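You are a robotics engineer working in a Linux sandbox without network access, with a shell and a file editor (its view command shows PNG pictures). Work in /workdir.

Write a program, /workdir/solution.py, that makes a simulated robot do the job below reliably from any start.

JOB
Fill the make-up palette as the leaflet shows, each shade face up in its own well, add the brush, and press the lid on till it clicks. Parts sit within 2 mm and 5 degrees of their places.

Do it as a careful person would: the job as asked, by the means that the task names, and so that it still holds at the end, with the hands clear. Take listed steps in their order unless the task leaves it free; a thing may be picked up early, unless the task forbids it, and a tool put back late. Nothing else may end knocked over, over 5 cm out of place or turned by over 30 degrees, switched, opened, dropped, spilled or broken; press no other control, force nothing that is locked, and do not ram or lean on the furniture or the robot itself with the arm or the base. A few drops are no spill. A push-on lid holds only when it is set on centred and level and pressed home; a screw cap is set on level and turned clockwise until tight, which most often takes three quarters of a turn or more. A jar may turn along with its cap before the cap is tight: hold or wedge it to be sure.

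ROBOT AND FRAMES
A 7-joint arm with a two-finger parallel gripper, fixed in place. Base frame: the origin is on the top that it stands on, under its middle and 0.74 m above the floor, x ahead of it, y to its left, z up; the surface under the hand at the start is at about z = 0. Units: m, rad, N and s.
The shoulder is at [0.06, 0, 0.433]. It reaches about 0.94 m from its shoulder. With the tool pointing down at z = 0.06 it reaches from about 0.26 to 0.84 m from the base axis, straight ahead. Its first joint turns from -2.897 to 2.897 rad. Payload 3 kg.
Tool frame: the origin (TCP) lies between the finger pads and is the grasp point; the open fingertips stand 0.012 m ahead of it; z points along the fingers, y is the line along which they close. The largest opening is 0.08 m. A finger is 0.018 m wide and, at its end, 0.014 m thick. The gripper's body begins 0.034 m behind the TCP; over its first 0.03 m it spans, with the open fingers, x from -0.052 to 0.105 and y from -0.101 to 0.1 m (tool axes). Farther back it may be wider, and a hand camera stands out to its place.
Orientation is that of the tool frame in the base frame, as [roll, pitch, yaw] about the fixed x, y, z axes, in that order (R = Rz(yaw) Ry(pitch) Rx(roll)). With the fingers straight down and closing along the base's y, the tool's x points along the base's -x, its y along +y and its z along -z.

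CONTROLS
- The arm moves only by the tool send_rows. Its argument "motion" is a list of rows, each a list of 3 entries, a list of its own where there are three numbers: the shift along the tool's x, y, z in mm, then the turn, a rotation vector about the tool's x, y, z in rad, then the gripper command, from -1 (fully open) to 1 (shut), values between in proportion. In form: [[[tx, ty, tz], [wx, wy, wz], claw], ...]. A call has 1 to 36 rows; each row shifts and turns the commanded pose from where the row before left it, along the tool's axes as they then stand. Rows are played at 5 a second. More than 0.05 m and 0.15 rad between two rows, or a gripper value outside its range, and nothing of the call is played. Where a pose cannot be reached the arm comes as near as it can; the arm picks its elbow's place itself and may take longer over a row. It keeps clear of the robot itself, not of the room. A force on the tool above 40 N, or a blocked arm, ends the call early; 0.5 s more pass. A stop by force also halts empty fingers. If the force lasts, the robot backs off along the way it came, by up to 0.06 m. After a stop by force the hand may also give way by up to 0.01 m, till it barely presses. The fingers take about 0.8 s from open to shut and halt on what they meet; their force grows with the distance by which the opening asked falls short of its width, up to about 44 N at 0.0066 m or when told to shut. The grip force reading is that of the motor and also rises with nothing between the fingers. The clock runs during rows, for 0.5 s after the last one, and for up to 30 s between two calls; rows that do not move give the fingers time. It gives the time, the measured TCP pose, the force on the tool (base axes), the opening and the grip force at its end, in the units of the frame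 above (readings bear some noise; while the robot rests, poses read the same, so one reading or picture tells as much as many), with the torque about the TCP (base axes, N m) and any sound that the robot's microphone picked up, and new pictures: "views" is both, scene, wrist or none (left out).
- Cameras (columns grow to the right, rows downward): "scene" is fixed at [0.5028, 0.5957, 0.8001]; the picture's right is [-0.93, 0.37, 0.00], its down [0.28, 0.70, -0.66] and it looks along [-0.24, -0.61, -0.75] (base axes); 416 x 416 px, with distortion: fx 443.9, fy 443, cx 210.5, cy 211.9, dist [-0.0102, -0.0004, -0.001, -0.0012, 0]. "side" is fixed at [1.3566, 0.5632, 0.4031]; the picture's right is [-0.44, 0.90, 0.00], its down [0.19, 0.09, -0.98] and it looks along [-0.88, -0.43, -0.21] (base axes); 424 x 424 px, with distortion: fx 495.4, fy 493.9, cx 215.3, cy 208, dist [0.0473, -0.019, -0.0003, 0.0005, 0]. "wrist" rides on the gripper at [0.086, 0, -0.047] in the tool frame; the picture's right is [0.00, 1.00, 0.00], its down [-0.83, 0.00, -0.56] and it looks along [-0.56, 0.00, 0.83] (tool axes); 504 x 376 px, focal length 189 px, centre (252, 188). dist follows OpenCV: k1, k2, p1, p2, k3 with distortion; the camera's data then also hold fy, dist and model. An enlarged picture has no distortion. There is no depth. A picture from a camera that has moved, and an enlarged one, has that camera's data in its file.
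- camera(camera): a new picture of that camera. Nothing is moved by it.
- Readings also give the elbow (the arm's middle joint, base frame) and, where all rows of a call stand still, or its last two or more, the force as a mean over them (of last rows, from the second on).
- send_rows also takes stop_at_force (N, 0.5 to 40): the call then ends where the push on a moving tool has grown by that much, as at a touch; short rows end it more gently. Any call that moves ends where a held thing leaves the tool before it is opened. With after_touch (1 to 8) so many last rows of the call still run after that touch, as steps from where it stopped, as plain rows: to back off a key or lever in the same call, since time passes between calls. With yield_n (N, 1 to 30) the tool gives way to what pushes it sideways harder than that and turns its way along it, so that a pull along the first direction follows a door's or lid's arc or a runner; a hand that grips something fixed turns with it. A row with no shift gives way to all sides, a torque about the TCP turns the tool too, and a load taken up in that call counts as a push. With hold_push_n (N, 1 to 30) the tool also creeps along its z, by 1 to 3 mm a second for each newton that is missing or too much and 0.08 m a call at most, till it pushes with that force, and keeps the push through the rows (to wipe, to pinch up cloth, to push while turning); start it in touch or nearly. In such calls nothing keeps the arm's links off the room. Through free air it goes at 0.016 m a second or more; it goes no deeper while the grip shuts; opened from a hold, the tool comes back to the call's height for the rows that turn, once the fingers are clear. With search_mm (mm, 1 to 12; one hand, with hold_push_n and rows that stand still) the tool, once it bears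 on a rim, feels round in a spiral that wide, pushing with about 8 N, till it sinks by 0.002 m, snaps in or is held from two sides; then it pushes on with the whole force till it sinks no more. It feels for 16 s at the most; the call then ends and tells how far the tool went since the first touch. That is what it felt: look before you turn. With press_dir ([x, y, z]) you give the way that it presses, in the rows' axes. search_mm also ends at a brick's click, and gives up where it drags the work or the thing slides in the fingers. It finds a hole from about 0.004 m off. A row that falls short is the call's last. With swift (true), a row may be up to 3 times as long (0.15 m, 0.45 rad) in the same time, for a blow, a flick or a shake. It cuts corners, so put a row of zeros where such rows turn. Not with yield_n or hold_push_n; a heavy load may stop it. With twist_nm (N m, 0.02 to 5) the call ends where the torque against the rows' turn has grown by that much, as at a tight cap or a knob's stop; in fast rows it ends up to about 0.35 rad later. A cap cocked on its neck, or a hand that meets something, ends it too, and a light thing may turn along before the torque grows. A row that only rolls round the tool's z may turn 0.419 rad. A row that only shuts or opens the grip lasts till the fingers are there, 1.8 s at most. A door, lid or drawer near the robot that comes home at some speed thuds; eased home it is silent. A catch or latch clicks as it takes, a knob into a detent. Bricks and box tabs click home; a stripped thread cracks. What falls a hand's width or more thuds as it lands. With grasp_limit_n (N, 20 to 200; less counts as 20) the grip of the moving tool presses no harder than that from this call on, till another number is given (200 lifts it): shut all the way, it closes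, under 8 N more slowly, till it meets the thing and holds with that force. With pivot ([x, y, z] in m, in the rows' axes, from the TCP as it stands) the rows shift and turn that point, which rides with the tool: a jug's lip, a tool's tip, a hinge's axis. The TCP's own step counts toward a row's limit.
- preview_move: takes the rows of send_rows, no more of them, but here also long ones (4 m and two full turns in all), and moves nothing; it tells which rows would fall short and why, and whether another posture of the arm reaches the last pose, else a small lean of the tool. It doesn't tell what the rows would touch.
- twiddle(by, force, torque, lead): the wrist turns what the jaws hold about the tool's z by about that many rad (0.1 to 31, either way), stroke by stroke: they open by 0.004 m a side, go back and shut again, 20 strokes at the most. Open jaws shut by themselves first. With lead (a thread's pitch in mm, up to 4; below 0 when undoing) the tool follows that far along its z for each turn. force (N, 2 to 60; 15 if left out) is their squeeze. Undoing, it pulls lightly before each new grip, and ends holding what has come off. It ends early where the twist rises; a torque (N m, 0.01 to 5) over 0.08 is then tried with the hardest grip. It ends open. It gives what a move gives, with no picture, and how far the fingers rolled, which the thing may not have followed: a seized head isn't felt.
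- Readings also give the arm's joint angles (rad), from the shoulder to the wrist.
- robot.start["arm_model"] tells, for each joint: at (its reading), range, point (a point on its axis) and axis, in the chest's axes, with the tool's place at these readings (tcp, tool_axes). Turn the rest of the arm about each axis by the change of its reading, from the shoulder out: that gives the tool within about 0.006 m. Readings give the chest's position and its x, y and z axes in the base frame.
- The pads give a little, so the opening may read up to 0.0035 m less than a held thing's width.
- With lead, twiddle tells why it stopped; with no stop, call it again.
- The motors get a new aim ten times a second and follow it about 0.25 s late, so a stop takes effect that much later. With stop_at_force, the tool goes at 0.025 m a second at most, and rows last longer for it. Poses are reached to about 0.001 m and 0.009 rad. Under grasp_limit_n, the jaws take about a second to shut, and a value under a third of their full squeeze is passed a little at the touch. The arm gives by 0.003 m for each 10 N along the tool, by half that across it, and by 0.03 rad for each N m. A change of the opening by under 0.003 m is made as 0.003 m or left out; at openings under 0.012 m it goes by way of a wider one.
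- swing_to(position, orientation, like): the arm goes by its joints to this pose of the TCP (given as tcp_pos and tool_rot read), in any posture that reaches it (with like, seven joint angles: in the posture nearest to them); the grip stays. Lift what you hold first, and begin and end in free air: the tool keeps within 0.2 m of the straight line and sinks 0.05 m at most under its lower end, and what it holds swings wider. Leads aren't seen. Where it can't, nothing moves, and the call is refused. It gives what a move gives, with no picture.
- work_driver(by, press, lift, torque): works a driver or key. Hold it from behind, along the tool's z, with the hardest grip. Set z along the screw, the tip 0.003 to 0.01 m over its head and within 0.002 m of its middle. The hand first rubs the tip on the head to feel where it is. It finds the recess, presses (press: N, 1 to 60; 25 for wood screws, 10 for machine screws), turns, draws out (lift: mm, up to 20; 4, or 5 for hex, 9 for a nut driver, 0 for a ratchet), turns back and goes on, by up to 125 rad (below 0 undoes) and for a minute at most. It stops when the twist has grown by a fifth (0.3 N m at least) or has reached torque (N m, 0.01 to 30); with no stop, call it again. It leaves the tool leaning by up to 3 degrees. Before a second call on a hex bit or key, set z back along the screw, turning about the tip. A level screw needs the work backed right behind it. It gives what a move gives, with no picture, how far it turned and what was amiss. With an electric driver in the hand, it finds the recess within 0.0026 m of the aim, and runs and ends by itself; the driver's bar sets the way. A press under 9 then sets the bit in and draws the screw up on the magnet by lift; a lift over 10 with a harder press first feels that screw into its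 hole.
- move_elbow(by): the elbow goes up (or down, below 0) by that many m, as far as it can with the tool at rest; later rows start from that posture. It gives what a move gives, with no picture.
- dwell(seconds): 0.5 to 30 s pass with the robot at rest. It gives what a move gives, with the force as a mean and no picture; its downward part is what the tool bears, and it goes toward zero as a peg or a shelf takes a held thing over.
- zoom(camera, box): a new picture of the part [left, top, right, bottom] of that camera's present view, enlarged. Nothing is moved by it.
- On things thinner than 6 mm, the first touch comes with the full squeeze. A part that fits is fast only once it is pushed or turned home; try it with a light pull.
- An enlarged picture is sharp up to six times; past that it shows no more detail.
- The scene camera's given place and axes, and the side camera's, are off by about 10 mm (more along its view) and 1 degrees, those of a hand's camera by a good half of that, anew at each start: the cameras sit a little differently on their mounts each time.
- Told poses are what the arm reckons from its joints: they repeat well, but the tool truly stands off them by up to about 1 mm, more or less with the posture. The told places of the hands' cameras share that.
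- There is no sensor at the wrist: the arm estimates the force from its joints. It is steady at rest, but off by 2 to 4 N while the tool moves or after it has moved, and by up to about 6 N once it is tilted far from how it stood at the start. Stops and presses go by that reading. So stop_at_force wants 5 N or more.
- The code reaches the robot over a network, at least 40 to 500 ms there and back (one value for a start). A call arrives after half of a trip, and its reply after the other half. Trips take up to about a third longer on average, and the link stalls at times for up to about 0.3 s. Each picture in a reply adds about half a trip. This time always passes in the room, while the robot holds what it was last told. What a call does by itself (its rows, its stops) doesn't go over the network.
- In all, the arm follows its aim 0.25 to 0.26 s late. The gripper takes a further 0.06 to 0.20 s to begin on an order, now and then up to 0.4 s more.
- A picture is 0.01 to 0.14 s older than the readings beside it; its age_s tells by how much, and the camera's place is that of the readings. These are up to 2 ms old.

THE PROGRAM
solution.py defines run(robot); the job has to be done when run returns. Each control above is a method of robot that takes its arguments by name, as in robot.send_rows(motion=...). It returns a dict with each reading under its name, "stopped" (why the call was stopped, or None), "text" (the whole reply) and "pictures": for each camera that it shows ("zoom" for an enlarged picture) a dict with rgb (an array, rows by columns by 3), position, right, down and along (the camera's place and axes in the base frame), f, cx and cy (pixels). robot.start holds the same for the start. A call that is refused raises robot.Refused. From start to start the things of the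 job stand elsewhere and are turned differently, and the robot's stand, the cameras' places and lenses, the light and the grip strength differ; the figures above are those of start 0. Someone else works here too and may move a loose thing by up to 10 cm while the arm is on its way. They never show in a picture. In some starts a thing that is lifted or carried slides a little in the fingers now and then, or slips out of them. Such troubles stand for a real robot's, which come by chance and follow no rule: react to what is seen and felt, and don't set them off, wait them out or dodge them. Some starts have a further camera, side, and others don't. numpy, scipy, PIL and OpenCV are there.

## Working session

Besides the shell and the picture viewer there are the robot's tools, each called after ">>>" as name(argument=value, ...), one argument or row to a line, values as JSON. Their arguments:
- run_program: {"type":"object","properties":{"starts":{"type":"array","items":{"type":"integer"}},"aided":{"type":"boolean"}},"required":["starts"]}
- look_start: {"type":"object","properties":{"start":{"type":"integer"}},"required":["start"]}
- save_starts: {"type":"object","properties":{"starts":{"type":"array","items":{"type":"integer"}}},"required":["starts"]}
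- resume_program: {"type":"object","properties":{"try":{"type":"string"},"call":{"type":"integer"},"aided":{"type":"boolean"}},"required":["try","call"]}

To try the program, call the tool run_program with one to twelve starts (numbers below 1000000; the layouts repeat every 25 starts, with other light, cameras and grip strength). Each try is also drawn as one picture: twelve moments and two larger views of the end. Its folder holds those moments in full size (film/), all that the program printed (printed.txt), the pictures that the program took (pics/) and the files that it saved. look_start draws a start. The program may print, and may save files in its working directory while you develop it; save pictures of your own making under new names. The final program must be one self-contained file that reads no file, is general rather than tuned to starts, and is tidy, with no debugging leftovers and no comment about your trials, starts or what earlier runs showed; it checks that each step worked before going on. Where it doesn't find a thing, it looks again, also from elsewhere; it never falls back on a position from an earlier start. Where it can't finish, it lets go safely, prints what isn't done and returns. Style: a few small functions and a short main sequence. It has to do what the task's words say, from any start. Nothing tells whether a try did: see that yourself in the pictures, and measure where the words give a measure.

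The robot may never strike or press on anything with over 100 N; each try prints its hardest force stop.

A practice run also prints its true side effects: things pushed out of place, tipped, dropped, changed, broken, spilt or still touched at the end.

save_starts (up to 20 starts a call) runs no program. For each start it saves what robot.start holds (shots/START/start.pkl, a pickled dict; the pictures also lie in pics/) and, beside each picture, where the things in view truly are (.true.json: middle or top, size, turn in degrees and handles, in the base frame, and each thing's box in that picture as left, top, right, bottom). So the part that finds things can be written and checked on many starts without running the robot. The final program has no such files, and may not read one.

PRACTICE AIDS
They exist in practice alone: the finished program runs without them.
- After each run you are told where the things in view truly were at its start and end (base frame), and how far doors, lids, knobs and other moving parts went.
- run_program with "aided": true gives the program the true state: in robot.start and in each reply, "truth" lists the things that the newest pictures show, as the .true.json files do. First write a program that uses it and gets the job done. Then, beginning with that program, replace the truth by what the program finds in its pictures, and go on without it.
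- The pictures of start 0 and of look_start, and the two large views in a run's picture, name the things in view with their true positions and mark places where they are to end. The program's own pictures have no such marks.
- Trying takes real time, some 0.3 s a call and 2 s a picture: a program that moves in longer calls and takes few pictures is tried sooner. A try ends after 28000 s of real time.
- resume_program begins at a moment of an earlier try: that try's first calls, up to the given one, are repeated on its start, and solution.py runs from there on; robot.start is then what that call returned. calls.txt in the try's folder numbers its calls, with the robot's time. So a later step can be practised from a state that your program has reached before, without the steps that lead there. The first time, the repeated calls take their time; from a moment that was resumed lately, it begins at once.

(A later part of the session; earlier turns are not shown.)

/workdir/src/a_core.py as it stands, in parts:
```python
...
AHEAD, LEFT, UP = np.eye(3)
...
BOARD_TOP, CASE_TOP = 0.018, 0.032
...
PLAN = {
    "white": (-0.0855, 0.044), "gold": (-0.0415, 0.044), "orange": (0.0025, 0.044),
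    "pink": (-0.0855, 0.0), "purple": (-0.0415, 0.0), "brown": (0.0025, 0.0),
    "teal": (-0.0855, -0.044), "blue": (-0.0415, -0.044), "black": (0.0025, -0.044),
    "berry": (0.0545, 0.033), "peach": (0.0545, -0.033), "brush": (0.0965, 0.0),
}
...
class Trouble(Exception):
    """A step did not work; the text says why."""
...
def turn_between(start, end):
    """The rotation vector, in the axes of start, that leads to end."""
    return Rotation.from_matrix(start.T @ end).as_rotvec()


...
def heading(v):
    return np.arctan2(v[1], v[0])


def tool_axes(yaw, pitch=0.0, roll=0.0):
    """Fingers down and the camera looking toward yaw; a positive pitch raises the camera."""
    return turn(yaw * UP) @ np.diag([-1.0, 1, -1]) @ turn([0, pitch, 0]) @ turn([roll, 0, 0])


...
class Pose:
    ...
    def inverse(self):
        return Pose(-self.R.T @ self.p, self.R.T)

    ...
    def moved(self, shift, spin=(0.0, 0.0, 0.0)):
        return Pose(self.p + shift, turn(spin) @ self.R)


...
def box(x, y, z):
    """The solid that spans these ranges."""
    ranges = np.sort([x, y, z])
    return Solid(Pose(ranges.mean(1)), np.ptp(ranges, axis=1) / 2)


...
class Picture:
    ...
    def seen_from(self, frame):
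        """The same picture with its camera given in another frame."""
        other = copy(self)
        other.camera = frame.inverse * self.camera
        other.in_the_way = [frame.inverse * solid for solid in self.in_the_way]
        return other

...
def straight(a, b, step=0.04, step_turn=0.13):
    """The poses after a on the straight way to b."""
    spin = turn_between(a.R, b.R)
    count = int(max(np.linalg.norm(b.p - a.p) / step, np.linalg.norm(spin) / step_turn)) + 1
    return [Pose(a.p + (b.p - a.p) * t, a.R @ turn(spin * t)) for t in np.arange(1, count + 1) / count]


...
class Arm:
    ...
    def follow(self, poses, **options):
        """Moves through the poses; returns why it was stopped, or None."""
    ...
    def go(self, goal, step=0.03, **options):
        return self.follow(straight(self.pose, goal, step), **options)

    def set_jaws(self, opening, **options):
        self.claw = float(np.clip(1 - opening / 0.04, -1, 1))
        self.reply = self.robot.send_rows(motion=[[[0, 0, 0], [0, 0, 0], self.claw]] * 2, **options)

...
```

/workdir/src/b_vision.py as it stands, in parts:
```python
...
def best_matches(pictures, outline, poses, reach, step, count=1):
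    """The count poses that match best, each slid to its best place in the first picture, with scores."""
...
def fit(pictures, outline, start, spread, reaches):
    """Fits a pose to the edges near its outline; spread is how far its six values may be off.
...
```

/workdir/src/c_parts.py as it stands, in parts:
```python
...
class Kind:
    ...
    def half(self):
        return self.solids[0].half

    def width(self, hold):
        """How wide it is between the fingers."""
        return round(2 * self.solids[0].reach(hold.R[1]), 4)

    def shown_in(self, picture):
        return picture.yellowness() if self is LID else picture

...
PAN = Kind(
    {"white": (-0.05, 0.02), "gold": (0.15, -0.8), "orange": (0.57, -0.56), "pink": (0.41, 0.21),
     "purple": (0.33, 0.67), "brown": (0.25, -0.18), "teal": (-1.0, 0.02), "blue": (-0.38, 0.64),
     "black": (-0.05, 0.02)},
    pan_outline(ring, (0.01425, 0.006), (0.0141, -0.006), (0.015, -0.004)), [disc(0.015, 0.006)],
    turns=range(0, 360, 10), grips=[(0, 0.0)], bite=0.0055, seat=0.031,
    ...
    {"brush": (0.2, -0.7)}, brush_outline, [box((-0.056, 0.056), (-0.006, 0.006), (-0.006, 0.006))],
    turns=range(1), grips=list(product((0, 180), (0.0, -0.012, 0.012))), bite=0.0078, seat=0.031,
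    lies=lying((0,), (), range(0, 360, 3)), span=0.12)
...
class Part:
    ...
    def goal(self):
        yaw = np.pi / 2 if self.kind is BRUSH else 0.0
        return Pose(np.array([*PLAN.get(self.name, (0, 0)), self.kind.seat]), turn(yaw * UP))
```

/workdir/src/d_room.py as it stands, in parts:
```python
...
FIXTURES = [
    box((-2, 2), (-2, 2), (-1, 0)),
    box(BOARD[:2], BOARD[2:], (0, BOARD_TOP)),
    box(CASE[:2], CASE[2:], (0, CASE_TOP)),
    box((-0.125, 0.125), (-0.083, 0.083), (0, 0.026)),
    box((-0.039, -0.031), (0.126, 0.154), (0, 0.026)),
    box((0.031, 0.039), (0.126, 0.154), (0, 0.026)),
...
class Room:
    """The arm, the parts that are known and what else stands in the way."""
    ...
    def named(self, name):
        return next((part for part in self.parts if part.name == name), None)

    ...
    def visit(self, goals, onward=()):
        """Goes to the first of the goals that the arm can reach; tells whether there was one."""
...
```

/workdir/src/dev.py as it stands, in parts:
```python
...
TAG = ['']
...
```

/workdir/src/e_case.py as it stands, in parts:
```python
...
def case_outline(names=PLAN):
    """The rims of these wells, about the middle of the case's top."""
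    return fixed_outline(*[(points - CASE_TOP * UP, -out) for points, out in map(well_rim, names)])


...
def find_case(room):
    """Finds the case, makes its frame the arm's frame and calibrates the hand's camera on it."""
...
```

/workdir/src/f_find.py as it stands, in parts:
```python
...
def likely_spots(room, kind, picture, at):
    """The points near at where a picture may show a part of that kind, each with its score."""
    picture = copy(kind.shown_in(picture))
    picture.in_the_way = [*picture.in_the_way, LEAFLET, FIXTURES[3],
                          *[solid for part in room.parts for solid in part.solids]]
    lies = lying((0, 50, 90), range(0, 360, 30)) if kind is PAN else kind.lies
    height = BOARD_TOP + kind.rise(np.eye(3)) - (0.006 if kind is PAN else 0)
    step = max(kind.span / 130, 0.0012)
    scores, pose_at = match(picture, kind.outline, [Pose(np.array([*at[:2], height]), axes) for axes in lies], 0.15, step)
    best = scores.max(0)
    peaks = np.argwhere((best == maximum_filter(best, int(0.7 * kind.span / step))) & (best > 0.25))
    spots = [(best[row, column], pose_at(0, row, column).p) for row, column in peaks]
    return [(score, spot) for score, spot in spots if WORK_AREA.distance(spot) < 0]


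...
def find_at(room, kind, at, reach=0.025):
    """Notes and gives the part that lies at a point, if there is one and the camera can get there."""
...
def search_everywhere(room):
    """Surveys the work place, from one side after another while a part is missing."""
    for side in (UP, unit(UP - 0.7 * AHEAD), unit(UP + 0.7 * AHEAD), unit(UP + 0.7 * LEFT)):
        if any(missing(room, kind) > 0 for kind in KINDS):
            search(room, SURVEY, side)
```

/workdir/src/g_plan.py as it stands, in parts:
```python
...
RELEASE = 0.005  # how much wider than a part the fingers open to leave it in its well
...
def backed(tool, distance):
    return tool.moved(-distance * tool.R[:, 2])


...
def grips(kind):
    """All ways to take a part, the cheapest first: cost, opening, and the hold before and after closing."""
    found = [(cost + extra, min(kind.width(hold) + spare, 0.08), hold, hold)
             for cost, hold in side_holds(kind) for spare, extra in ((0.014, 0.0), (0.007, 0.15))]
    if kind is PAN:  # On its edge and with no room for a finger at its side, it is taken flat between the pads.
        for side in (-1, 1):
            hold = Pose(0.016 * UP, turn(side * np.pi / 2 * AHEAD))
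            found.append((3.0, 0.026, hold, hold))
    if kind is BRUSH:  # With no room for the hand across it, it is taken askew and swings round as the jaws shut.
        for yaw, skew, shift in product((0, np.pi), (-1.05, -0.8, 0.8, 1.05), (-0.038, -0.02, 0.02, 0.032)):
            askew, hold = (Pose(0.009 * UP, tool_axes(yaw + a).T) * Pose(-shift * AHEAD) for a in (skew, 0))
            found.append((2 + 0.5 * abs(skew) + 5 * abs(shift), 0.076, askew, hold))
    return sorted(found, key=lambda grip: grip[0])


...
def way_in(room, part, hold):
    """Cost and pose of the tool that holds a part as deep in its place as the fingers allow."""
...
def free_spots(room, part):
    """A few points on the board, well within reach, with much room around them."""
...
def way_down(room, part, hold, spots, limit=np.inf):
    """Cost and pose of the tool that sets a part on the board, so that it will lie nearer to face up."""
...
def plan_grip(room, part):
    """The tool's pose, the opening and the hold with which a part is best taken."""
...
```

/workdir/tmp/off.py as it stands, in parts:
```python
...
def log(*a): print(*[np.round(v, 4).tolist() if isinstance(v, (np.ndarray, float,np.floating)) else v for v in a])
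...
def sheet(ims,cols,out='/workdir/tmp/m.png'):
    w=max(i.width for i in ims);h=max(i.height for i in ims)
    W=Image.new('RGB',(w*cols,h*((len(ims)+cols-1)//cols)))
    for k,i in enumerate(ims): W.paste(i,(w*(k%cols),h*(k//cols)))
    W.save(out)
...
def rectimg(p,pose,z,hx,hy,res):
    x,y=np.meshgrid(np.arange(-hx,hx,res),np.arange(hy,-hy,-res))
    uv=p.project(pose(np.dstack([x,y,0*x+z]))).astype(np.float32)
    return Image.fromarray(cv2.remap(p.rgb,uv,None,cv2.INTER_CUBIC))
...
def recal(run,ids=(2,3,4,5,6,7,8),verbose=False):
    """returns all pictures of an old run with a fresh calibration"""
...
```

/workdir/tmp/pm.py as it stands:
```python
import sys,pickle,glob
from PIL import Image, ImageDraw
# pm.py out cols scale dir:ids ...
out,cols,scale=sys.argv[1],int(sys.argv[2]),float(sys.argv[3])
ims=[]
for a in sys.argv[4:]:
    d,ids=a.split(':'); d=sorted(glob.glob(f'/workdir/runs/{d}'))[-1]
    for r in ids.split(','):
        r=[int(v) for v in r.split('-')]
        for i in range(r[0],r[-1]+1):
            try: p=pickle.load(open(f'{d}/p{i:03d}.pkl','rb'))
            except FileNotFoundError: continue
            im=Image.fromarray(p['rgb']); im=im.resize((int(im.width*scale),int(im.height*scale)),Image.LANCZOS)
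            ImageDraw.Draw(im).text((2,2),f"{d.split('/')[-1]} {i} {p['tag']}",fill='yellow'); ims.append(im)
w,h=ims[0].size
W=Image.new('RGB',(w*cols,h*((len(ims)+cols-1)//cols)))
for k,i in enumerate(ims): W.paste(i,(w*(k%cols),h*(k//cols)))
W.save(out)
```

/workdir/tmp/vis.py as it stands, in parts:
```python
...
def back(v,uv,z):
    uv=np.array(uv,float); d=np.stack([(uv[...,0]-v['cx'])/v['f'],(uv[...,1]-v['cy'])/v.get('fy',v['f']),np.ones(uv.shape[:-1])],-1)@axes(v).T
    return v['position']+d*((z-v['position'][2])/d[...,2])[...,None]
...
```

View /workdir/tmp/m.png

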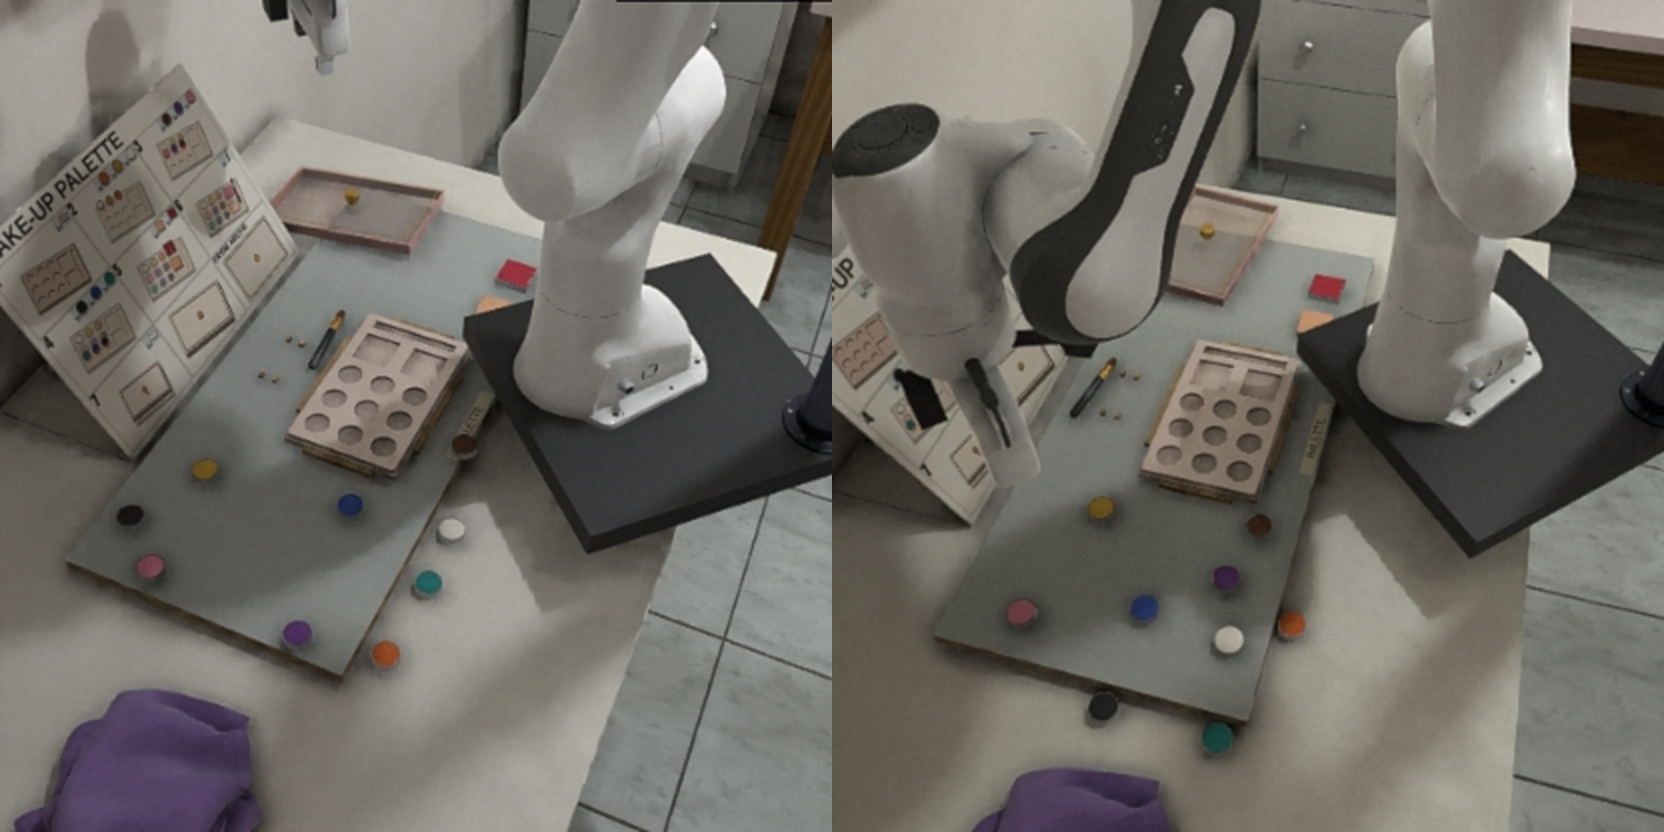

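```bash
cd /workdir; cat > tmp/rect.py <<'E'
exec(open('/workdir/tmp/off.py').read())
P=recal('010_start9',(2,3,4,5,9,10,11,12,13)); P5=recal('010_start16',(2,3,4,5,9,10,11,12,13))
ims=[]
for p,z in ((P[10],0.026),(P[9],0.026),(P5[9],0.026),(P5[10],0.032)):
    c=Pose(np.array([0,0.035,0])); im=rectimg(p,c,z,0.14,0.135,0.00035); D=ImageDraw.Draw(im)
    for x in np.arange(-0.12,0.13,0.02):
        u=(x+0.14)/0.00035; D.text((u,0),f'{x*1e3:.0f}',fill='yellow')
        for y in np.arange(-0.08,0.17,0.02):
            v=(0.17-y)/0.00035; D.ellipse([u-1,v-1,u+1,v+1],fill='red'); D.text((0,v),f'{y*1e3:.0f}',fill='yellow')
    ims.append(im)
sheet(ims,2)
E
python3 tmp/rect.py
```

```text
(no output)
```

View /workdir/tmp/m.png

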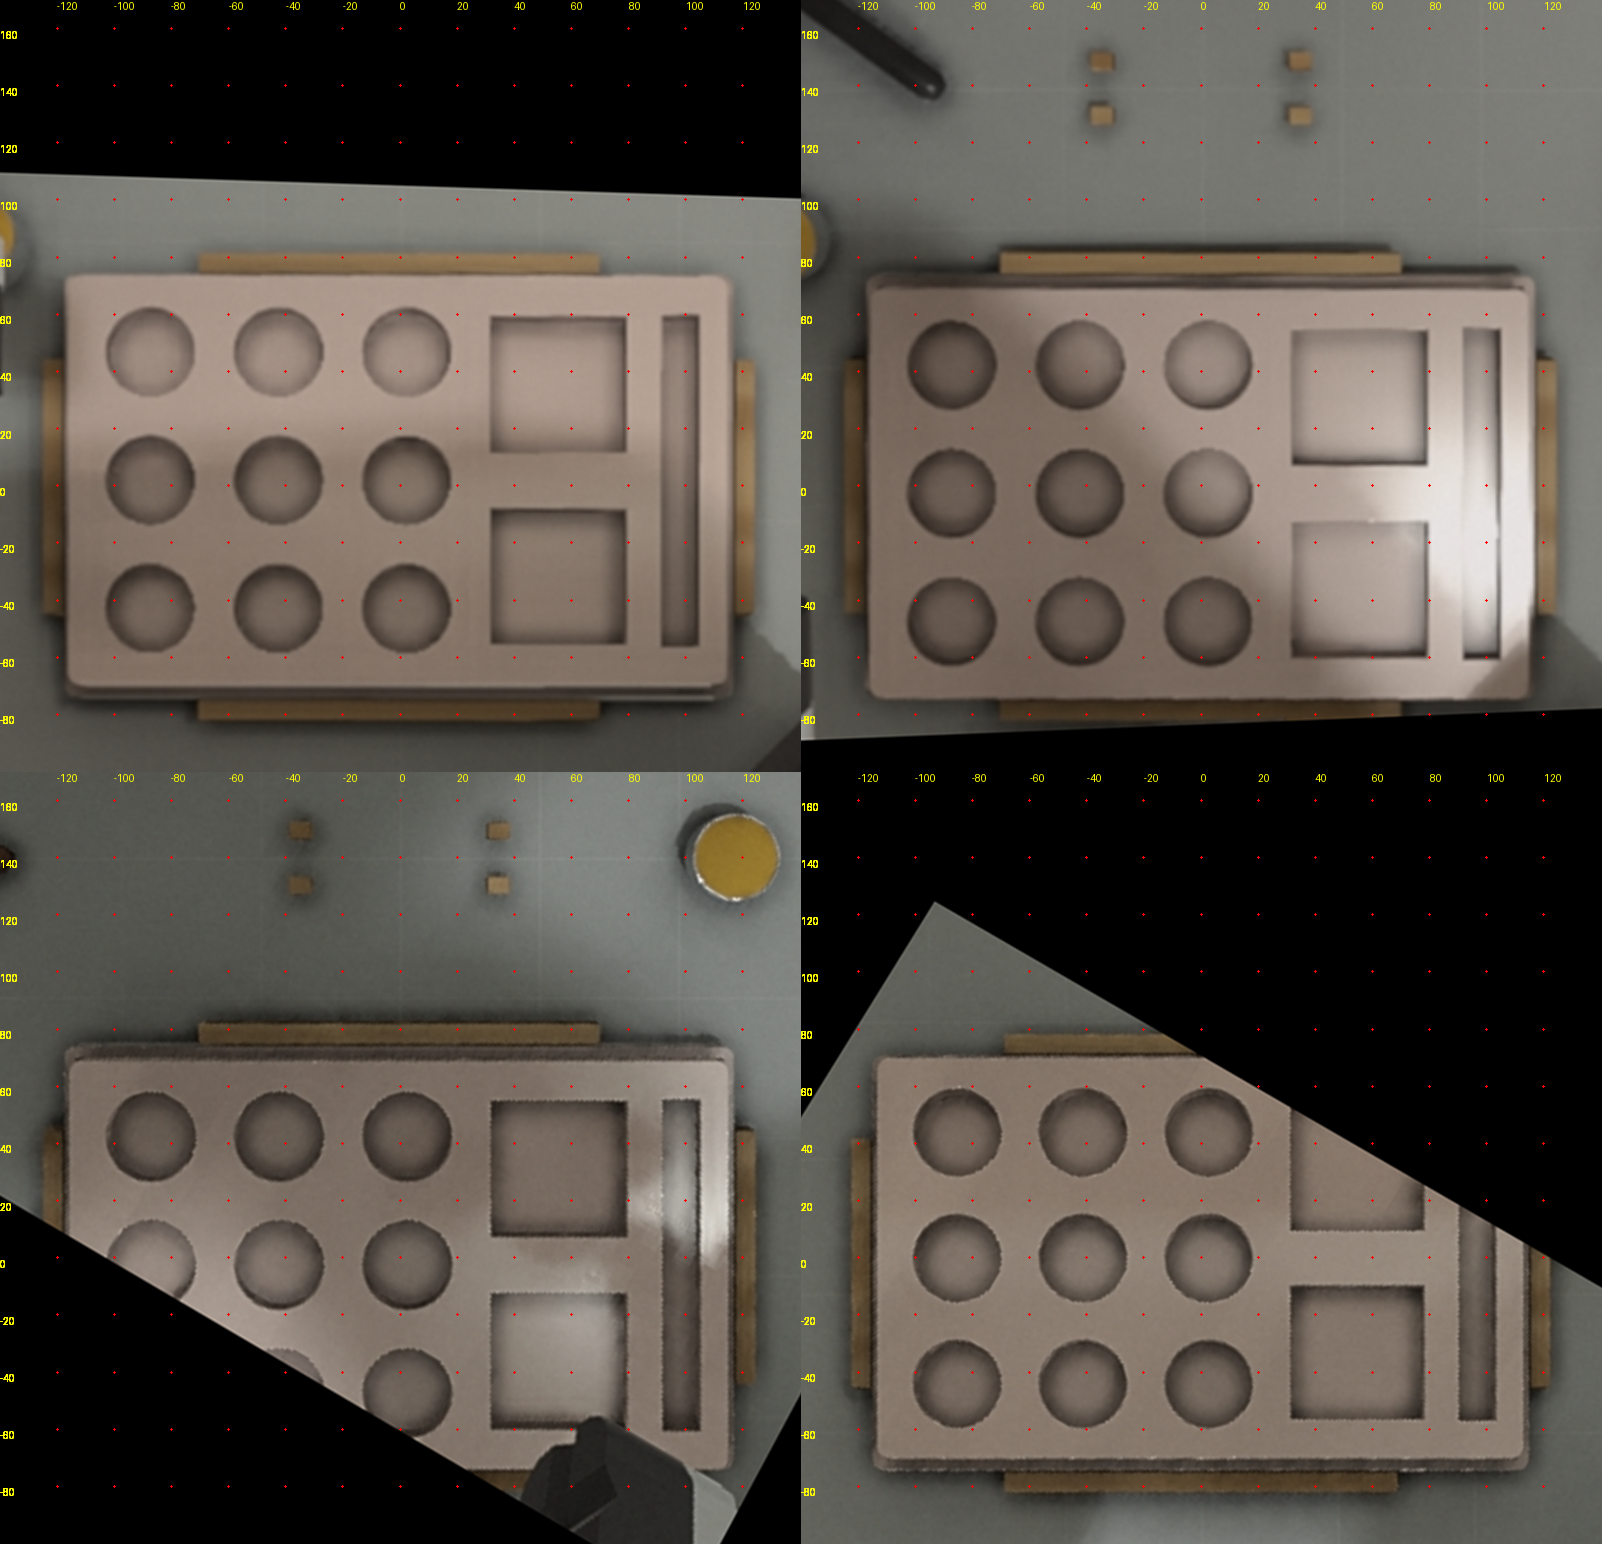

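```bash
cd /workdir; python3 - <<'E'
s=open('src/a_core.py').read()
s=s.replace('-0.0855','-0.085').replace('-0.0415','-0.041').replace('(0.0025,','(0.003,').replace('0.0545','0.055').replace('0.0965','0.097')
open('src/a_core.py','w').write(s)
s=open('src/d_room.py').read()
s=s.replace("    box((-0.125, 0.125), (-0.083, 0.083), (0, 0.026)),\n","    box((-0.0705, 0.0705), (-0.0815, 0.0815), (0, 0.026)),\n    box((-0.1245, 0.1245), (-0.045, 0.045), (0, 0.026)),\n")
s=s.replace("(0.126, 0.154)","(0.126, 0.153)")
open('src/d_room.py','w').write(s)
s=open('src/f_find.py').read()
s=s.replace("LEAFLET, FIXTURES[3],","LEAFLET, *FIXTURES[2:5],")
open('src/f_find.py','w').write(s)
s=open('src/c_parts.py').read()
s=s.replace("(0.0, -0.012, 0.012)","(0.0, -0.012, 0.012, -0.024, 0.024, -0.04)")
open('src/c_parts.py','w').write(s)
s=open('src/g_plan.py').read()
s=s.replace('''        for yaw, skew, shift in product((0, np.pi), (-1.05, -0.8, 0.8, 1.05), (-0.038, -0.02, 0.02, 0.032)):
            askew, hold = (Pose(0.009 * UP, tool_axes(yaw + a).T) * Pose(-shift * AHEAD) for a in (skew, 0))
            found.append((2 + 0.5 * abs(skew) + 5 * abs(shift), 0.076, askew, hold))
''','''        for yaw, skew, shift, pitch in product((0, np.pi), np.linspace(-1.1, 1.1, 12), np.linspace(-0.04, 0.032, 7), (0, 0.25)):
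            centre = (0.009 + 0.005 * pitch) * UP - 0.012 * pitch * AHEAD
            askew, hold = (Pose(centre, tool_axes(yaw + a, pitch).T) * Pose(-shift * AHEAD) for a in (skew, 0))
            opening = (0.02 + (0.018 + 0.012 * pitch) * abs(np.sin(skew))) / np.cos(skew)
            found.append((2 + 0.5 * abs(skew) + 5 * abs(shift) + pitch, min(round(opening, 3), 0.08), askew, hold))
''')
open('src/g_plan.py','w').write(s)
E
(python3 tmp/plan_test.py 2 6 13 > tmp/o1.txt 2>&1 &  python3 tmp/plan_test.py 22 23 > tmp/o2.txt 2>&1; wait); cat tmp/o1.txt tmp/o2.txt | sed 's/ [a-z]*:0h5//g'
cat > src/h_steps.py <<'E'
# ---------------------------------------------------------------- taking and placing

SQUEEZE = 25  # N
TOUCH = 7     # N


def level_fit(picture, outline, start, reach, turns=True):
    """Fits only the place of an outline on its level and, if it turns, its heading."""
    spread = [0.003, 0.003, 1e-6, 1e-6, 1e-6, 0.05 if turns else 1e-6]
    return fit([picture], outline, start, spread, reach * np.array([1, 1, 0.6, 0.3, 0.2]))


def forget(room, part):
    room.parts = [other for other in room.parts if other is not part]


def check_before_gripping(room, part):
    """Looks at a part from just above the grip; gives its pose anew."""
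    kind = part.kind
    picture = kind.shown_in(room.picture(part.pose.p, kind.span + 0.03))
    step = max(kind.span / 200, 0.0007)
    _, rough = best_matches([picture], kind.outline, [part.pose], 0.012, step)[0]
    pose, support = level_fit(picture, kind.outline, rough, 3 * step, kind is not PAN)
    log('   pregrasp', (pose.p - part.pose.p) * 1e3, turn_between(part.pose.R, pose.R), support)
    if support < 0.25 or np.linalg.norm(pose.p - part.pose.p) > 0.005:
        forget(room, part)
        find_at(room, kind, part.pose.p)
        raise Trouble("it was no longer where it had been seen")
    return pose


def take(room, part):
    """Grips a part and lifts it clear."""
    arm, kind = room.arm, part.kind
    tool, opening, hold = plan_grip(room, part)
    room.failed.append(tool)
    arm.set_jaws(opening)
    if not room.visit([backed(tool, 0.06)], onward=[tool]):
        raise Trouble("the grip was out of reach")
    room.failed.pop()
    pose = check_before_gripping(room, part)
    tool, part.pose = pose * (part.pose.inverse * tool), pose
    stopped = (arm.go(backed(tool, 0.015), 0.01, stop_at_force=12) or arm.go(tool, 0.004, stop_at_force=TOUCH))
    log('   at grip', stopped, arm.pose.inverse(tool.p) * 1e3, turn_between(arm.pose.R, tool.R), np.array(arm.reply["contact_force"]))
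    if np.linalg.norm(arm.pose.p - tool.p) > 0.0025:
        room.failed.append(tool)
        arm.go(backed(arm.pose, 0.06))
        forget(room, part)
        find_at(room, kind, part.pose.p)
        raise Trouble("the hand met something on its way down")
    hold = Pose(arm.pose.inverse(tool(hold.p)) * [1, 0, 1], hold.R)
    arm.set_jaws(0.0, grasp_limit_n=SQUEEZE)
    log('   shut', arm.opening, arm.reply["gripper_force"], kind.width(hold), np.array(arm.reply["contact_force"]), arm.pose.inverse(tool.p) * 1e3)
    forget(room, part)
    room.held = Part(kind, hold, part.name)
    TAG[0] = 'shut'; room.picture(arm.pose(hold.p), kind.span + 0.015)
    lifted = arm.pose.moved(0.008 * UP)
    arm.follow([*straight(arm.pose, lifted, 0.004), *straight(lifted, backed(lifted, 0.055), 0.015)])
    check_grip(room)


def check_grip(room):
    held = room.held
    if not -0.006 < room.arm.opening - held.kind.width(held.pose) < 0.003:
        raise Trouble("it was not in the fingers")


def let_go(room, spare):
    """Opens the fingers and draws the hand back."""
    arm, held = room.arm, room.held
    arm.set_jaws(min(held.kind.width(held.pose) + spare, 0.08))
    log('   opened', arm.opening, np.array(arm.reply["contact_force"]))
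    room.held = None
    lifted = arm.pose.moved(0.008 * UP)
    arm.follow([*straight(arm.pose, lifted, 0.004), *straight(lifted, backed(lifted, 0.055), 0.02)])


def set_down(room):
    """Sets the held part on a free spot of the board and looks how it has come to lie."""
    arm, held = room.arm, room.held
    for _ in range(4):
        _, tool = way_down(room, held, held.pose, free_spots(room, held))
        if tool and room.visit([tool.moved(0.03 * UP)], onward=[tool]):
            break
        room.failed += [tool] if tool else []
    else:
        raise Trouble("there was no room to set it down")
    arm.go(tool.moved(0.006 * UP), 0.008, stop_at_force=12)
    stopped = arm.go(tool.moved(-0.0005 * UP), 0.002, stop_at_force=TOUCH)
    log('   down', stopped, (arm.pose.p - tool.p) * 1e3, np.degrees((tool * held.pose).tilt), np.array(arm.reply["contact_force"]))
    at = arm.pose(held.pose.p)
    let_go(room, 0.014)
    find_at(room, held.kind, at)


def seen_wells(room, picture):
    """How far the empty wells appear shifted from where they should be."""
    empty = [name for name in PLAN if not (room.named(name) and room.named(name).placed)]
    picture.in_the_way += [*[room.arm.pose * solid for solid in room.held.solids],
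                           *[solid for part in room.parts for solid in part.solids]]
    top = Pose(CASE_TOP * UP)
    pose, support = fit([picture], case_outline(empty), top, [0.002] * 3 + [1e-6, 1e-6, 0.01], (0.0025, 0.002, 0.001, 0.0006, 0.0006))
    log('   wells', (pose.p - top.p) * 1e3, turn_between(top.R, pose.R), support)
    return pose * top.inverse


def insert(room):
    """Sets the held part into its well."""
    arm, held = room.arm, room.held
    kind = held.kind
    for _ in range(4):
        _, tool = way_in(room, held, held.pose)
        if tool and room.visit([tool.moved(0.03 * UP)], onward=[tool]):
            break
        room.failed += [tool] if tool else []
    else:
        raise Trouble("its well was out of reach")
    check_grip(room)
    TAG[0] = 'hover'
    picture = room.picture((arm.pose(held.pose.p) + held.goal.p) / 2, kind.span + 0.04)
    seen, support = fit([picture.seen_from(arm.pose)], kind.outline, held.pose, [0.002] * 3 + [0.05] * 3, (0.002, 0.0015, 0.001, 0.0005, 0.0005))
    log('   in hand', (seen.p - held.pose.p) * 1e3, turn_between(held.pose.R, seen.R), support)
    shift = seen_wells(room, picture)
    tool = shift * tool
    arm.go(tool.moved(0.014 * UP), 0.008)
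    log('   above', (arm.pose.p - tool.p) * 1e3, turn_between(arm.pose.R, tool.R))
    arm.go(tool.moved(0.006 * UP), 0.004)
    log('   above', (arm.pose.p - tool.p) * 1e3, turn_between(arm.pose.R, tool.R), np.array(arm.reply["contact_force"]))
    TAG[0] = 'above'; room.picture(arm.pose(held.pose.p), kind.span + 0.015)
    stopped = arm.go(tool, 0.0015, stop_at_force=TOUCH)
    log('   in', stopped, (arm.pose.p - tool.p) * 1e3, np.array(arm.reply["contact_force"]), arm.reply.get("sound"), 'bottom', (arm.pose(held.pose.p)[2] - kind.half[2] - CASE_TOP) * 1e3)
    let_go(room, RELEASE)
    TAG[0] = 'after'
    picture = room.picture(held.goal.p, kind.span + 0.02)
    pose, support = fit([picture], kind.outline, held.goal, [0.002] * 3 + [0.05] * 3, (0.003, 0.002, 0.001, 0.0005, 0.0005))
    log('   seated', (pose.p - held.goal.p) * 1e3, np.degrees(pose.tilt), support)
    room.parts.append(Part(kind, held.goal, held.name, placed=True))


E
cat > tmp/main2.py <<'E'

def run(robot):
    room = Room(robot)
    find_case(room)
    TAG[0]='search'
    search_everywhere(room)
    for name in PLAN:
        for attempt in range(5):
            part = room.named(name) or room.named(None)
            log('==', name, part.name); TAG[0]=name
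            try:
                take(room, part)
                if way_in(room, room.held, room.held.pose)[1]:
                    insert(room); break
                set_down(room)
            except Trouble as why:
                print(name, why)
                if room.held: return
E
./build.sh tmp/main2.py
```

```text
2 11s brown[50]:-20h3 teal[52]:0h5 black[56]:-25h3 peach:-20h4 brush:14h3
6 23s orange:-10h4 brown:10h4 blue:10h4 black:15h5 peach:30h3 brush:14Sh3
13 19s brown[90]:180F>(90)-35>(25)0h5 peach:50>(5)0h5 brush:14Sh3
22 22s brown:-20h4 blue:10h4 black:15h5 peach:30h3 brush:20h3
23 21s brown:10h4 blue:10h4 black:15h5 peach:30h3 brush:0>(0)0h4
1311 solution.py
```

>>> run_program(
  starts=[1],
)

```text
start 1: the program crashed; ended at 291 s after 193 calls; force stops 0; side effects: none; picture: runs/011_start1/film.png
truly, at the start (base frame, m): white eyeshadow pan middle [0.664, -0.118, 0.006], turned 66.0 degrees; gold eyeshadow pan middle [0.601, -0.357, 0.024], turned 55.0 degrees; orange eyeshadow pan middle [0.494, -0.151, 0.024], turned 6.0 degrees; pink eyeshadow pan middle [0.729, -0.422, 0.024], turned -152.0 degrees; purple eyeshadow pan middle [0.611, -0.25, 0.024], turned 106.0 degrees; brown eyeshadow pan middle [0.575, -0.123, 0.014], turned -46.0 degrees; teal eyeshadow pan middle [0.467, -0.097, 0.006], turned -145.0 degrees; blue eyeshadow pan middle [0.694, -0.259, 0.024], turned 98.0 degrees; black eyeshadow pan middle [0.632, -0.423, 0.024], turned 159.0 degrees; berry blusher pan middle [0.13, -0.191, 0.023], turned 178.0 degrees; peach blusher pan middle [0.21, -0.191, 0.023], turned -179.0 degrees; small eyeshadow brush middle [0.509, -0.411, 0.024], turned 133.0 degrees; clear palette lid middle [0.157,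 -0.396, 0.036], turned 180.0 degrees; empty palette case middle [0.4, -0.266, 0.025], turned 180.0 degrees; palette work board middle [0.4, -0.306, 0.013], turned 180.0 degrees; palette leaflet middle [0.4, -0.591, 0.133], turned 180.0 degrees
truly, at the end (base frame, m): white eyeshadow pan middle [0.566, -0.194, 0.033], turned 120.0 degrees; gold eyeshadow pan middle [0.601, -0.357, 0.024], turned 55.0 degrees; orange eyeshadow pan middle [0.494, -0.151, 0.024], turned 6.0 degrees; pink eyeshadow pan middle [0.729, -0.422, 0.024], turned -152.0 degrees; purple eyeshadow pan middle [0.611, -0.25, 0.024], turned 106.0 degrees; brown eyeshadow pan middle [0.575, -0.123, 0.014], turned -46.0 degrees; teal eyeshadow pan middle [0.467, -0.097, 0.006], turned -145.0 degrees; blue eyeshadow pan middle [0.694, -0.259, 0.024], turned 98.0 degrees; black eyeshadow pan middle [0.632, -0.423, 0.024], turned 159.0 degrees; berry blusher pan middle [0.13, -0.191, 0.023], turned 178.0 degrees; peach blusher pan middle [0.21, -0.191, 0.023], turned -179.0 degrees; small eyeshadow brush middle [0.51, -0.41, 0.024], turned 133.0 degrees; clear palette lid middle [0.157, -0.396, 0.036], turned 180.0 degrees; empty palette case middle [0.4, -0.266, 0.025], turned 180.0 degrees; palette work board middle [0.4, -0.306, 0.013], turned 180.0 degrees; purple pyjama shorts middle [0.986, -0.24, 0.034], its own corners (two of the hem, then the upper outer ends) [[0.996, -0.194, 0.001], [0.867, -0.203, 0.001], [0.867, -0.308, 0.006], [1.016, -0.333, 0.002]], the middle of its top edge [0.91, -0.26, 0.001], 18% lying open
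Traceback (most recent call last):
  File "solution.py", line 1303, in run
    log('==', name, part.name); TAG[0]=name
                    ^^^^^^^^^
AttributeError: 'NoneType' object has no attribute 'name'
```

```bash
cd /workdir; cat runs/011_start1/printed.txt | head -5; grep -v "shade\|dark\|visit" runs/011_start1/log.txt | cut -c1-200 | head -150
```

```text
Traceback (most recent call last):
spot 0.7771999835968018 [0.398, -0.273, 0.032] 3.1416
  [pic 2]  t 8.3 cpu 1.7
  [pic 3]  t 11.2 cpu 1.8
  [pic 4]  t 14.0 cpu 1.8
  [pic 5]  t 24.1 cpu 1.9
view 0.8486999869346619 0.9525 [-0.0007, -0.0018, 0.0309]
view 0.8248999714851379 0.9398 [-0.0046, -0.0028, 0.0311]
view 0.8253999948501587 0.9352 [-0.0059, -0.0074, 0.0314]
view 0.8830999732017517 0.9521 [-0.0013, -0.0103, 0.0313]
calib [1.1956, 1.2674, 1.2726]
  [pic 6] search t 28.7 cpu 3.3
  [pic 7] search t 30.7 cpu 3.3
  [pic 8] search t 33.7 cpu 3.3
  [pic 9] search t 36.0 cpu 3.4
  [pic 10] search t 37.8 cpu 3.4
  [pic 11] search t 39.8 cpu 3.5
  [pic 12] search t 41.7 cpu 3.5
  [pic 13] search t 43.7 cpu 3.6
  [pic 14] search t 51.8 cpu 3.6
  [pic 15] search t 54.0 cpu 3.7
 spot 0.6665999889373779 [0.248, 0.133, 0.046]
  [pic 16] search t 61.5 cpu 6.2
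  inspect lid [0.248, 0.133, 0.046] -> [0.2439, 0.1309, 0.0485] 1.0008 0.5698
  [pic 17] search t 67.5 cpu 6.4
     2nd [0.2427, 0.1301, 0.0455] 0.8246 0.5795
FOUND lid [0.2427, 0.1301, 0.046] 0.0 179.9377
 spot 0.7771000266075134 [-0.1088, 0.1462, 0.024]
  [pic 18] search t 75.1 cpu 10.2
  inspect brush [-0.1088, 0.1462, 0.024] -> [-0.1099, 0.145, 0.0239] 4.4219 0.7903
  [pic 19] search t 82.3 cpu 10.4
     2nd [-0.109, 0.1457, 0.0239] 4.3096 0.7946
FOUND brush [-0.109, 0.1457, 0.024] 0.0001 -47.3347
 spot 0.8835999965667725 [0.1904, -0.0746, 0.023]
  [pic 20] search t 89.6 cpu 14.1
  inspect berry [0.1904, -0.0746, 0.023] -> [0.1905, -0.0746, 0.0242] 2.1928 0.6826
  [pic 21] search t 98.2 cpu 14.2
     2nd [0.1897, -0.0746, 0.0232] 0.2584 0.6288
FOUND peach [0.1897, -0.0746, 0.023] 0.0 1.4254
 spot 0.8222000002861023 [0.272, -0.0746, 0.023]
   elbow [0.384, 0.4, -0.773, 2.92, 1.81, 0.286, -0.424] [0.2461, 0.013, 0.701]
     -> [0.204, 0.349, -0.623, 2.909, 1.819, 0.209, -0.471] [0.2371, -0.0121, 0.7069] 99.7
  [pic 22] search t 101.5 cpu 14.5
  inspect berry [0.272, -0.0746, 0.023] -> [0.2698, -0.0753, 0.0234] 1.9861 0.7873
   elbow [-0.133, 0.333, -0.876, 2.951, 1.18, 0.497, -0.443] [0.2039, -0.0829, 0.714]
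     -> [-0.754, 0.197, -0.356, 2.99, 0.881, 0.323, -0.248] [0.1411, -0.1152, 0.7281] 103.5
  [pic 23] search t 110.1 cpu 14.7
     2nd [0.2702, -0.0753, 0.0237] 0.4128 0.6505
FOUND berry [0.2702, -0.0753, 0.023] 0.0 -1.7462
 spot 0.8876000046730042 [-0.0932, -0.1142, 0.018]
   elbow [-2.107, 0.592, 1.021, 3.033, 1.176, -0.543, -3.339] [0.0119, -0.218, 0.671]
     -> [-2.103, 0.588, 1.021, 3.032, 1.185, -0.538, -3.341] [0.0128, -0.2179, 0.6721] 113.2
  [pic 24] search t 117.4 cpu 16.8
  inspect white [-0.0932, -0.1142, 0.018] -> [-0.0943, -0.1155, 0.0224] 0.4403 0.8586
FOUND orange [-0.0943, -0.1155, 0.024] 0.0 94.0252
 spot 0.885699987411499 [-0.2348, 0.1594, 0.018]
  [pic 25] search t 120.8 cpu 17.1
  inspect white [-0.2348, 0.1594, 0.018] -> [-0.232, 0.157, 0.0224] 0.1843 0.9008
FOUND black [-0.232, 0.157, 0.024] 0.0 -33.3477
 spot 0.866100013256073 [-0.2896, -0.011, 0.018]
  [pic 26] search t 123.3 cpu 17.3
  inspect white [-0.2896, -0.011, 0.018] -> [-0.2942, -0.0072, 0.0223] 0.2488 0.8064
FOUND blue [-0.2942, -0.0072, 0.024] 0.0 34.8642
 spot 0.8472999930381775 [-0.2024, 0.091, 0.018]
  [pic 27] search t 125.7 cpu 17.5
  inspect white [-0.2024, 0.091, 0.018] -> [-0.2014, 0.0904, 0.0221] 0.3102 0.8569
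FOUND gold [-0.2014, 0.0904, 0.024] 0.0 55.8033
 spot 0.8468000292778015 [-0.0692, -0.1658, 0.018]
  [pic 28] search t 128.7 cpu 17.7
  inspect white [-0.0692, -0.1658, 0.018] -> [-0.0673, -0.1691, 0.0049] 0.2661 0.8815
  [pic 29] search t 132.8 cpu 17.9
     2nd [-0.0674, -0.1691, 0.0049] 0.0995 0.8185
FOUND teal [-0.0674, -0.1691, 0.006] 0.0 -30.7768
 spot 0.8163999915122986 [-0.2612, -0.1466, 0.018]
  [pic 30] search t 136.2 cpu 18.2
  inspect white [-0.2612, -0.1466, 0.018] -> [-0.2634, -0.1485, 0.0067] 1.9354 0.5735
  [pic 31] search t 140.3 cpu 18.5
     2nd [-0.2642, -0.1484, 0.005] 6.6084 0.2502
 spot 0.800000011920929 [-0.3292, 0.1582, 0.018]
  [pic 32] search t 144.4 cpu 19.0
  inspect white [-0.3292, 0.1582, 0.018] -> [-0.3289, 0.1562, 0.0229] 0.6207 0.883
  [pic 33] search t 150.0 cpu 19.2
     2nd [-0.3291, 0.1559, 0.0231] 0.0674 0.7745
FOUND pink [-0.3291, 0.1559, 0.024] 0.0 107.6152
 spot 0.7555999755859375 [-0.2132, -0.0134, 0.018]
  [pic 34] search t 152.6 cpu 19.6
  inspect white [-0.2132, -0.0134, 0.018] -> [-0.2115, -0.0162, 0.0221] 0.5067 0.8131
FOUND purple [-0.2115, -0.0162, 0.024] 0.0 -9.4066
 spot 0.6955999732017517 [-0.1748, -0.143, 0.018]
  [pic 35] search t 154.9 cpu 19.8
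  inspect white [-0.1748, -0.143, 0.018] -> [-0.1758, -0.1423, 0.0119] 42.9893 0.8843
  [pic 36] search t 160.8 cpu 20.1
     2nd [-0.1751, -0.1424, 0.0128] 42.9083 0.7831
FOUND brown [-0.1751, -0.1424, 0.0128] 42.9083 -90.41
 spot 0.5751000046730042 [-0.044, -0.1214, 0.018]
  [pic 37] search t 163.2 cpu 20.6
  inspect white [-0.044, -0.1214, 0.018] -> [-0.0455, -0.1131, 0.0376] 78.8731 0.4795
  [pic 38] search t 170.4 cpu 20.9
     2nd [-0.0458, -0.1192, 0.0141] 82.3488 0.1349
 spot 0.5299999713897705 [-0.0192, -0.1214, 0.018]
   elbow [0.574, 0.567, -0.735, 2.532, 1.154, 0.403, -0.15] [0.276, 0.074, 0.667]
     -> [0.049, 0.408, -0.29, 2.602, 0.642, 0.185, 0.197] [0.259, -0.014, 0.6921] 172.5
  [pic 39] search t 173.6 cpu 21.4
  inspect white [-0.0192, -0.1214, 0.018] -> [-0.0103, -0.1289, 0.0282] 62.1622 0.4848
  [pic 40] search t 178.3 cpu 21.7
     2nd [-0.0062, -0.1205, 0.019] 61.6086 0.2997
 spot 0.5271999835968018 [0.0084, -0.1202, 0.018]
  [pic 41] search t 179.7 cpu 22.2
  inspect white [0.0084, -0.1202, 0.018] -> [0.0071, -0.1161, 0.026] 63.2156 0.5423
  [pic 42] search t 184.1 cpu 22.5
     2nd [0.0112, -0.1108, 0.037] 64.7804 0.1764
  [pic 43] search t 190.0 cpu 23.1
   elbow [-0.38, -0.126, -0.976, 2.747, -0.223, 0.471, 1.99] [0.0401, -0.0661, 0.752]
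     -> [-0.38, -0.129, -0.976, 2.749, -0.223, 0.471, 1.988] [0.0398, -0.0649, 0.752] 191.0
  [pic 44] search t 196.1 cpu 23.1
  [pic 45] search t 207.5 cpu 23.2
  [pic 46] search t 219.0 cpu 23.3
   elbow [-2.065, 0.079, 1.129, 2.611, -0.147, 0.508, 1.984] [0.097, -0.0878, 0.7449]
     -> [-2.065, 0.079, 1.129, 2.611, -0.148, 0.508, 1.983] [0.097, -0.0878, 0.7449] 220.1
  [pic 47] search t 221.5 cpu 23.3
   elbow [-2.03, 0.424, 1.166, 2.363, -0.157, 0.616, 1.674] [0.057, -0.1769, 0.7081]
     -> [-1.833, 0.295, 0.981, 2.367, 0.099, 0.609, 1.491] [0.091, -0.149, 0.7221] 222.9
  [pic 48] search t 233.4 cpu 23.4
   elbow [-1.881, 0.942, 1.438, 2.358, -1.171, 1.054, -2.47] [0.0579, -0.2748, 0.6099]
     -> [-0.787, 0.148, 0.339, 2.456, -0.091, 0.545, -3.17] [0.1672, -0.068, 0.734] 236.2
  [pic 49] search t 237.9 cpu 23.5
  [pic 50] search t 240.3 cpu 23.5
  [pic 51] search t 243.0 cpu 23.6
  [pic 52] search t 245.6 cpu 23.6
 spot 0.7731999754905701 [-0.2668, -0.1454, 0.018]
  [pic 53] search t 250.7 cpu 26.3
  inspect white [-0.2668, -0.1454, 0.018] -> [-0.2655, -0.1455, 0.0127] 20.5615 0.58
  [pic 54] search t 258.5 cpu 26.6
     2nd [-0.2643, -0.1478, 0.0057] 0.3753 0.5076
     chamfer 1.0957000255584717 2.3817999362945557 0.9542 0.8481
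FOUND None [-0.2643, -0.1478, 0.006] 180.0 -126.4868
== white None
  plan None cost 4.4623 slant 155.0 hold [4.0, 0.0, 11.0] lean 25.0 open 0.044 free 1.4123
  [pic 55] white t 267.0 cpu 31.3
   pregrasp [0.1026, 1.2303, 0.0] [0.0, -0.0, 0.0] 0.2919
   at grip None [0.2323, -0.4493, 0.709] [-0.0016, -0.0003, 0.0] [-2.1, 0.0, 0.9]
   shut 0.0289 21.5 0.03 [-2.1, -0.3, 1.4] [0.0995, -0.4555, 0.6606]
  [pic 56] shut t 273.1 cpu 31.3
   elbow [0.737, 1.124, -0.787, 1.894, 0.625, 0.469, 1.21] [0.329, 0.165, 0.517]
     -> [0.281, 0.86, -0.389, 1.915, -0.367, 0.412, 1.869] [0.3471, 0.05, 0.5809] 277.1
   down None [-0.031, -0.2152, 0.0331] 100.0 [-1.8, 0.4, -1.8]
   opened 0.0439 [-1.8, 0.4, -1.7]
  [pic 57] shut t 290.7 cpu 31.4
  inspect white [-0.1649, -0.0717, 0.0338] -> [-0.1706, -0.0662, 0.0332] 69.2678 0.2122
```

```bash
cd /workdir; python3 tmp/pm.py tmp/m.png 3 1 011_start1:30,31,53-57,25,26
```

```text
(no output)
```

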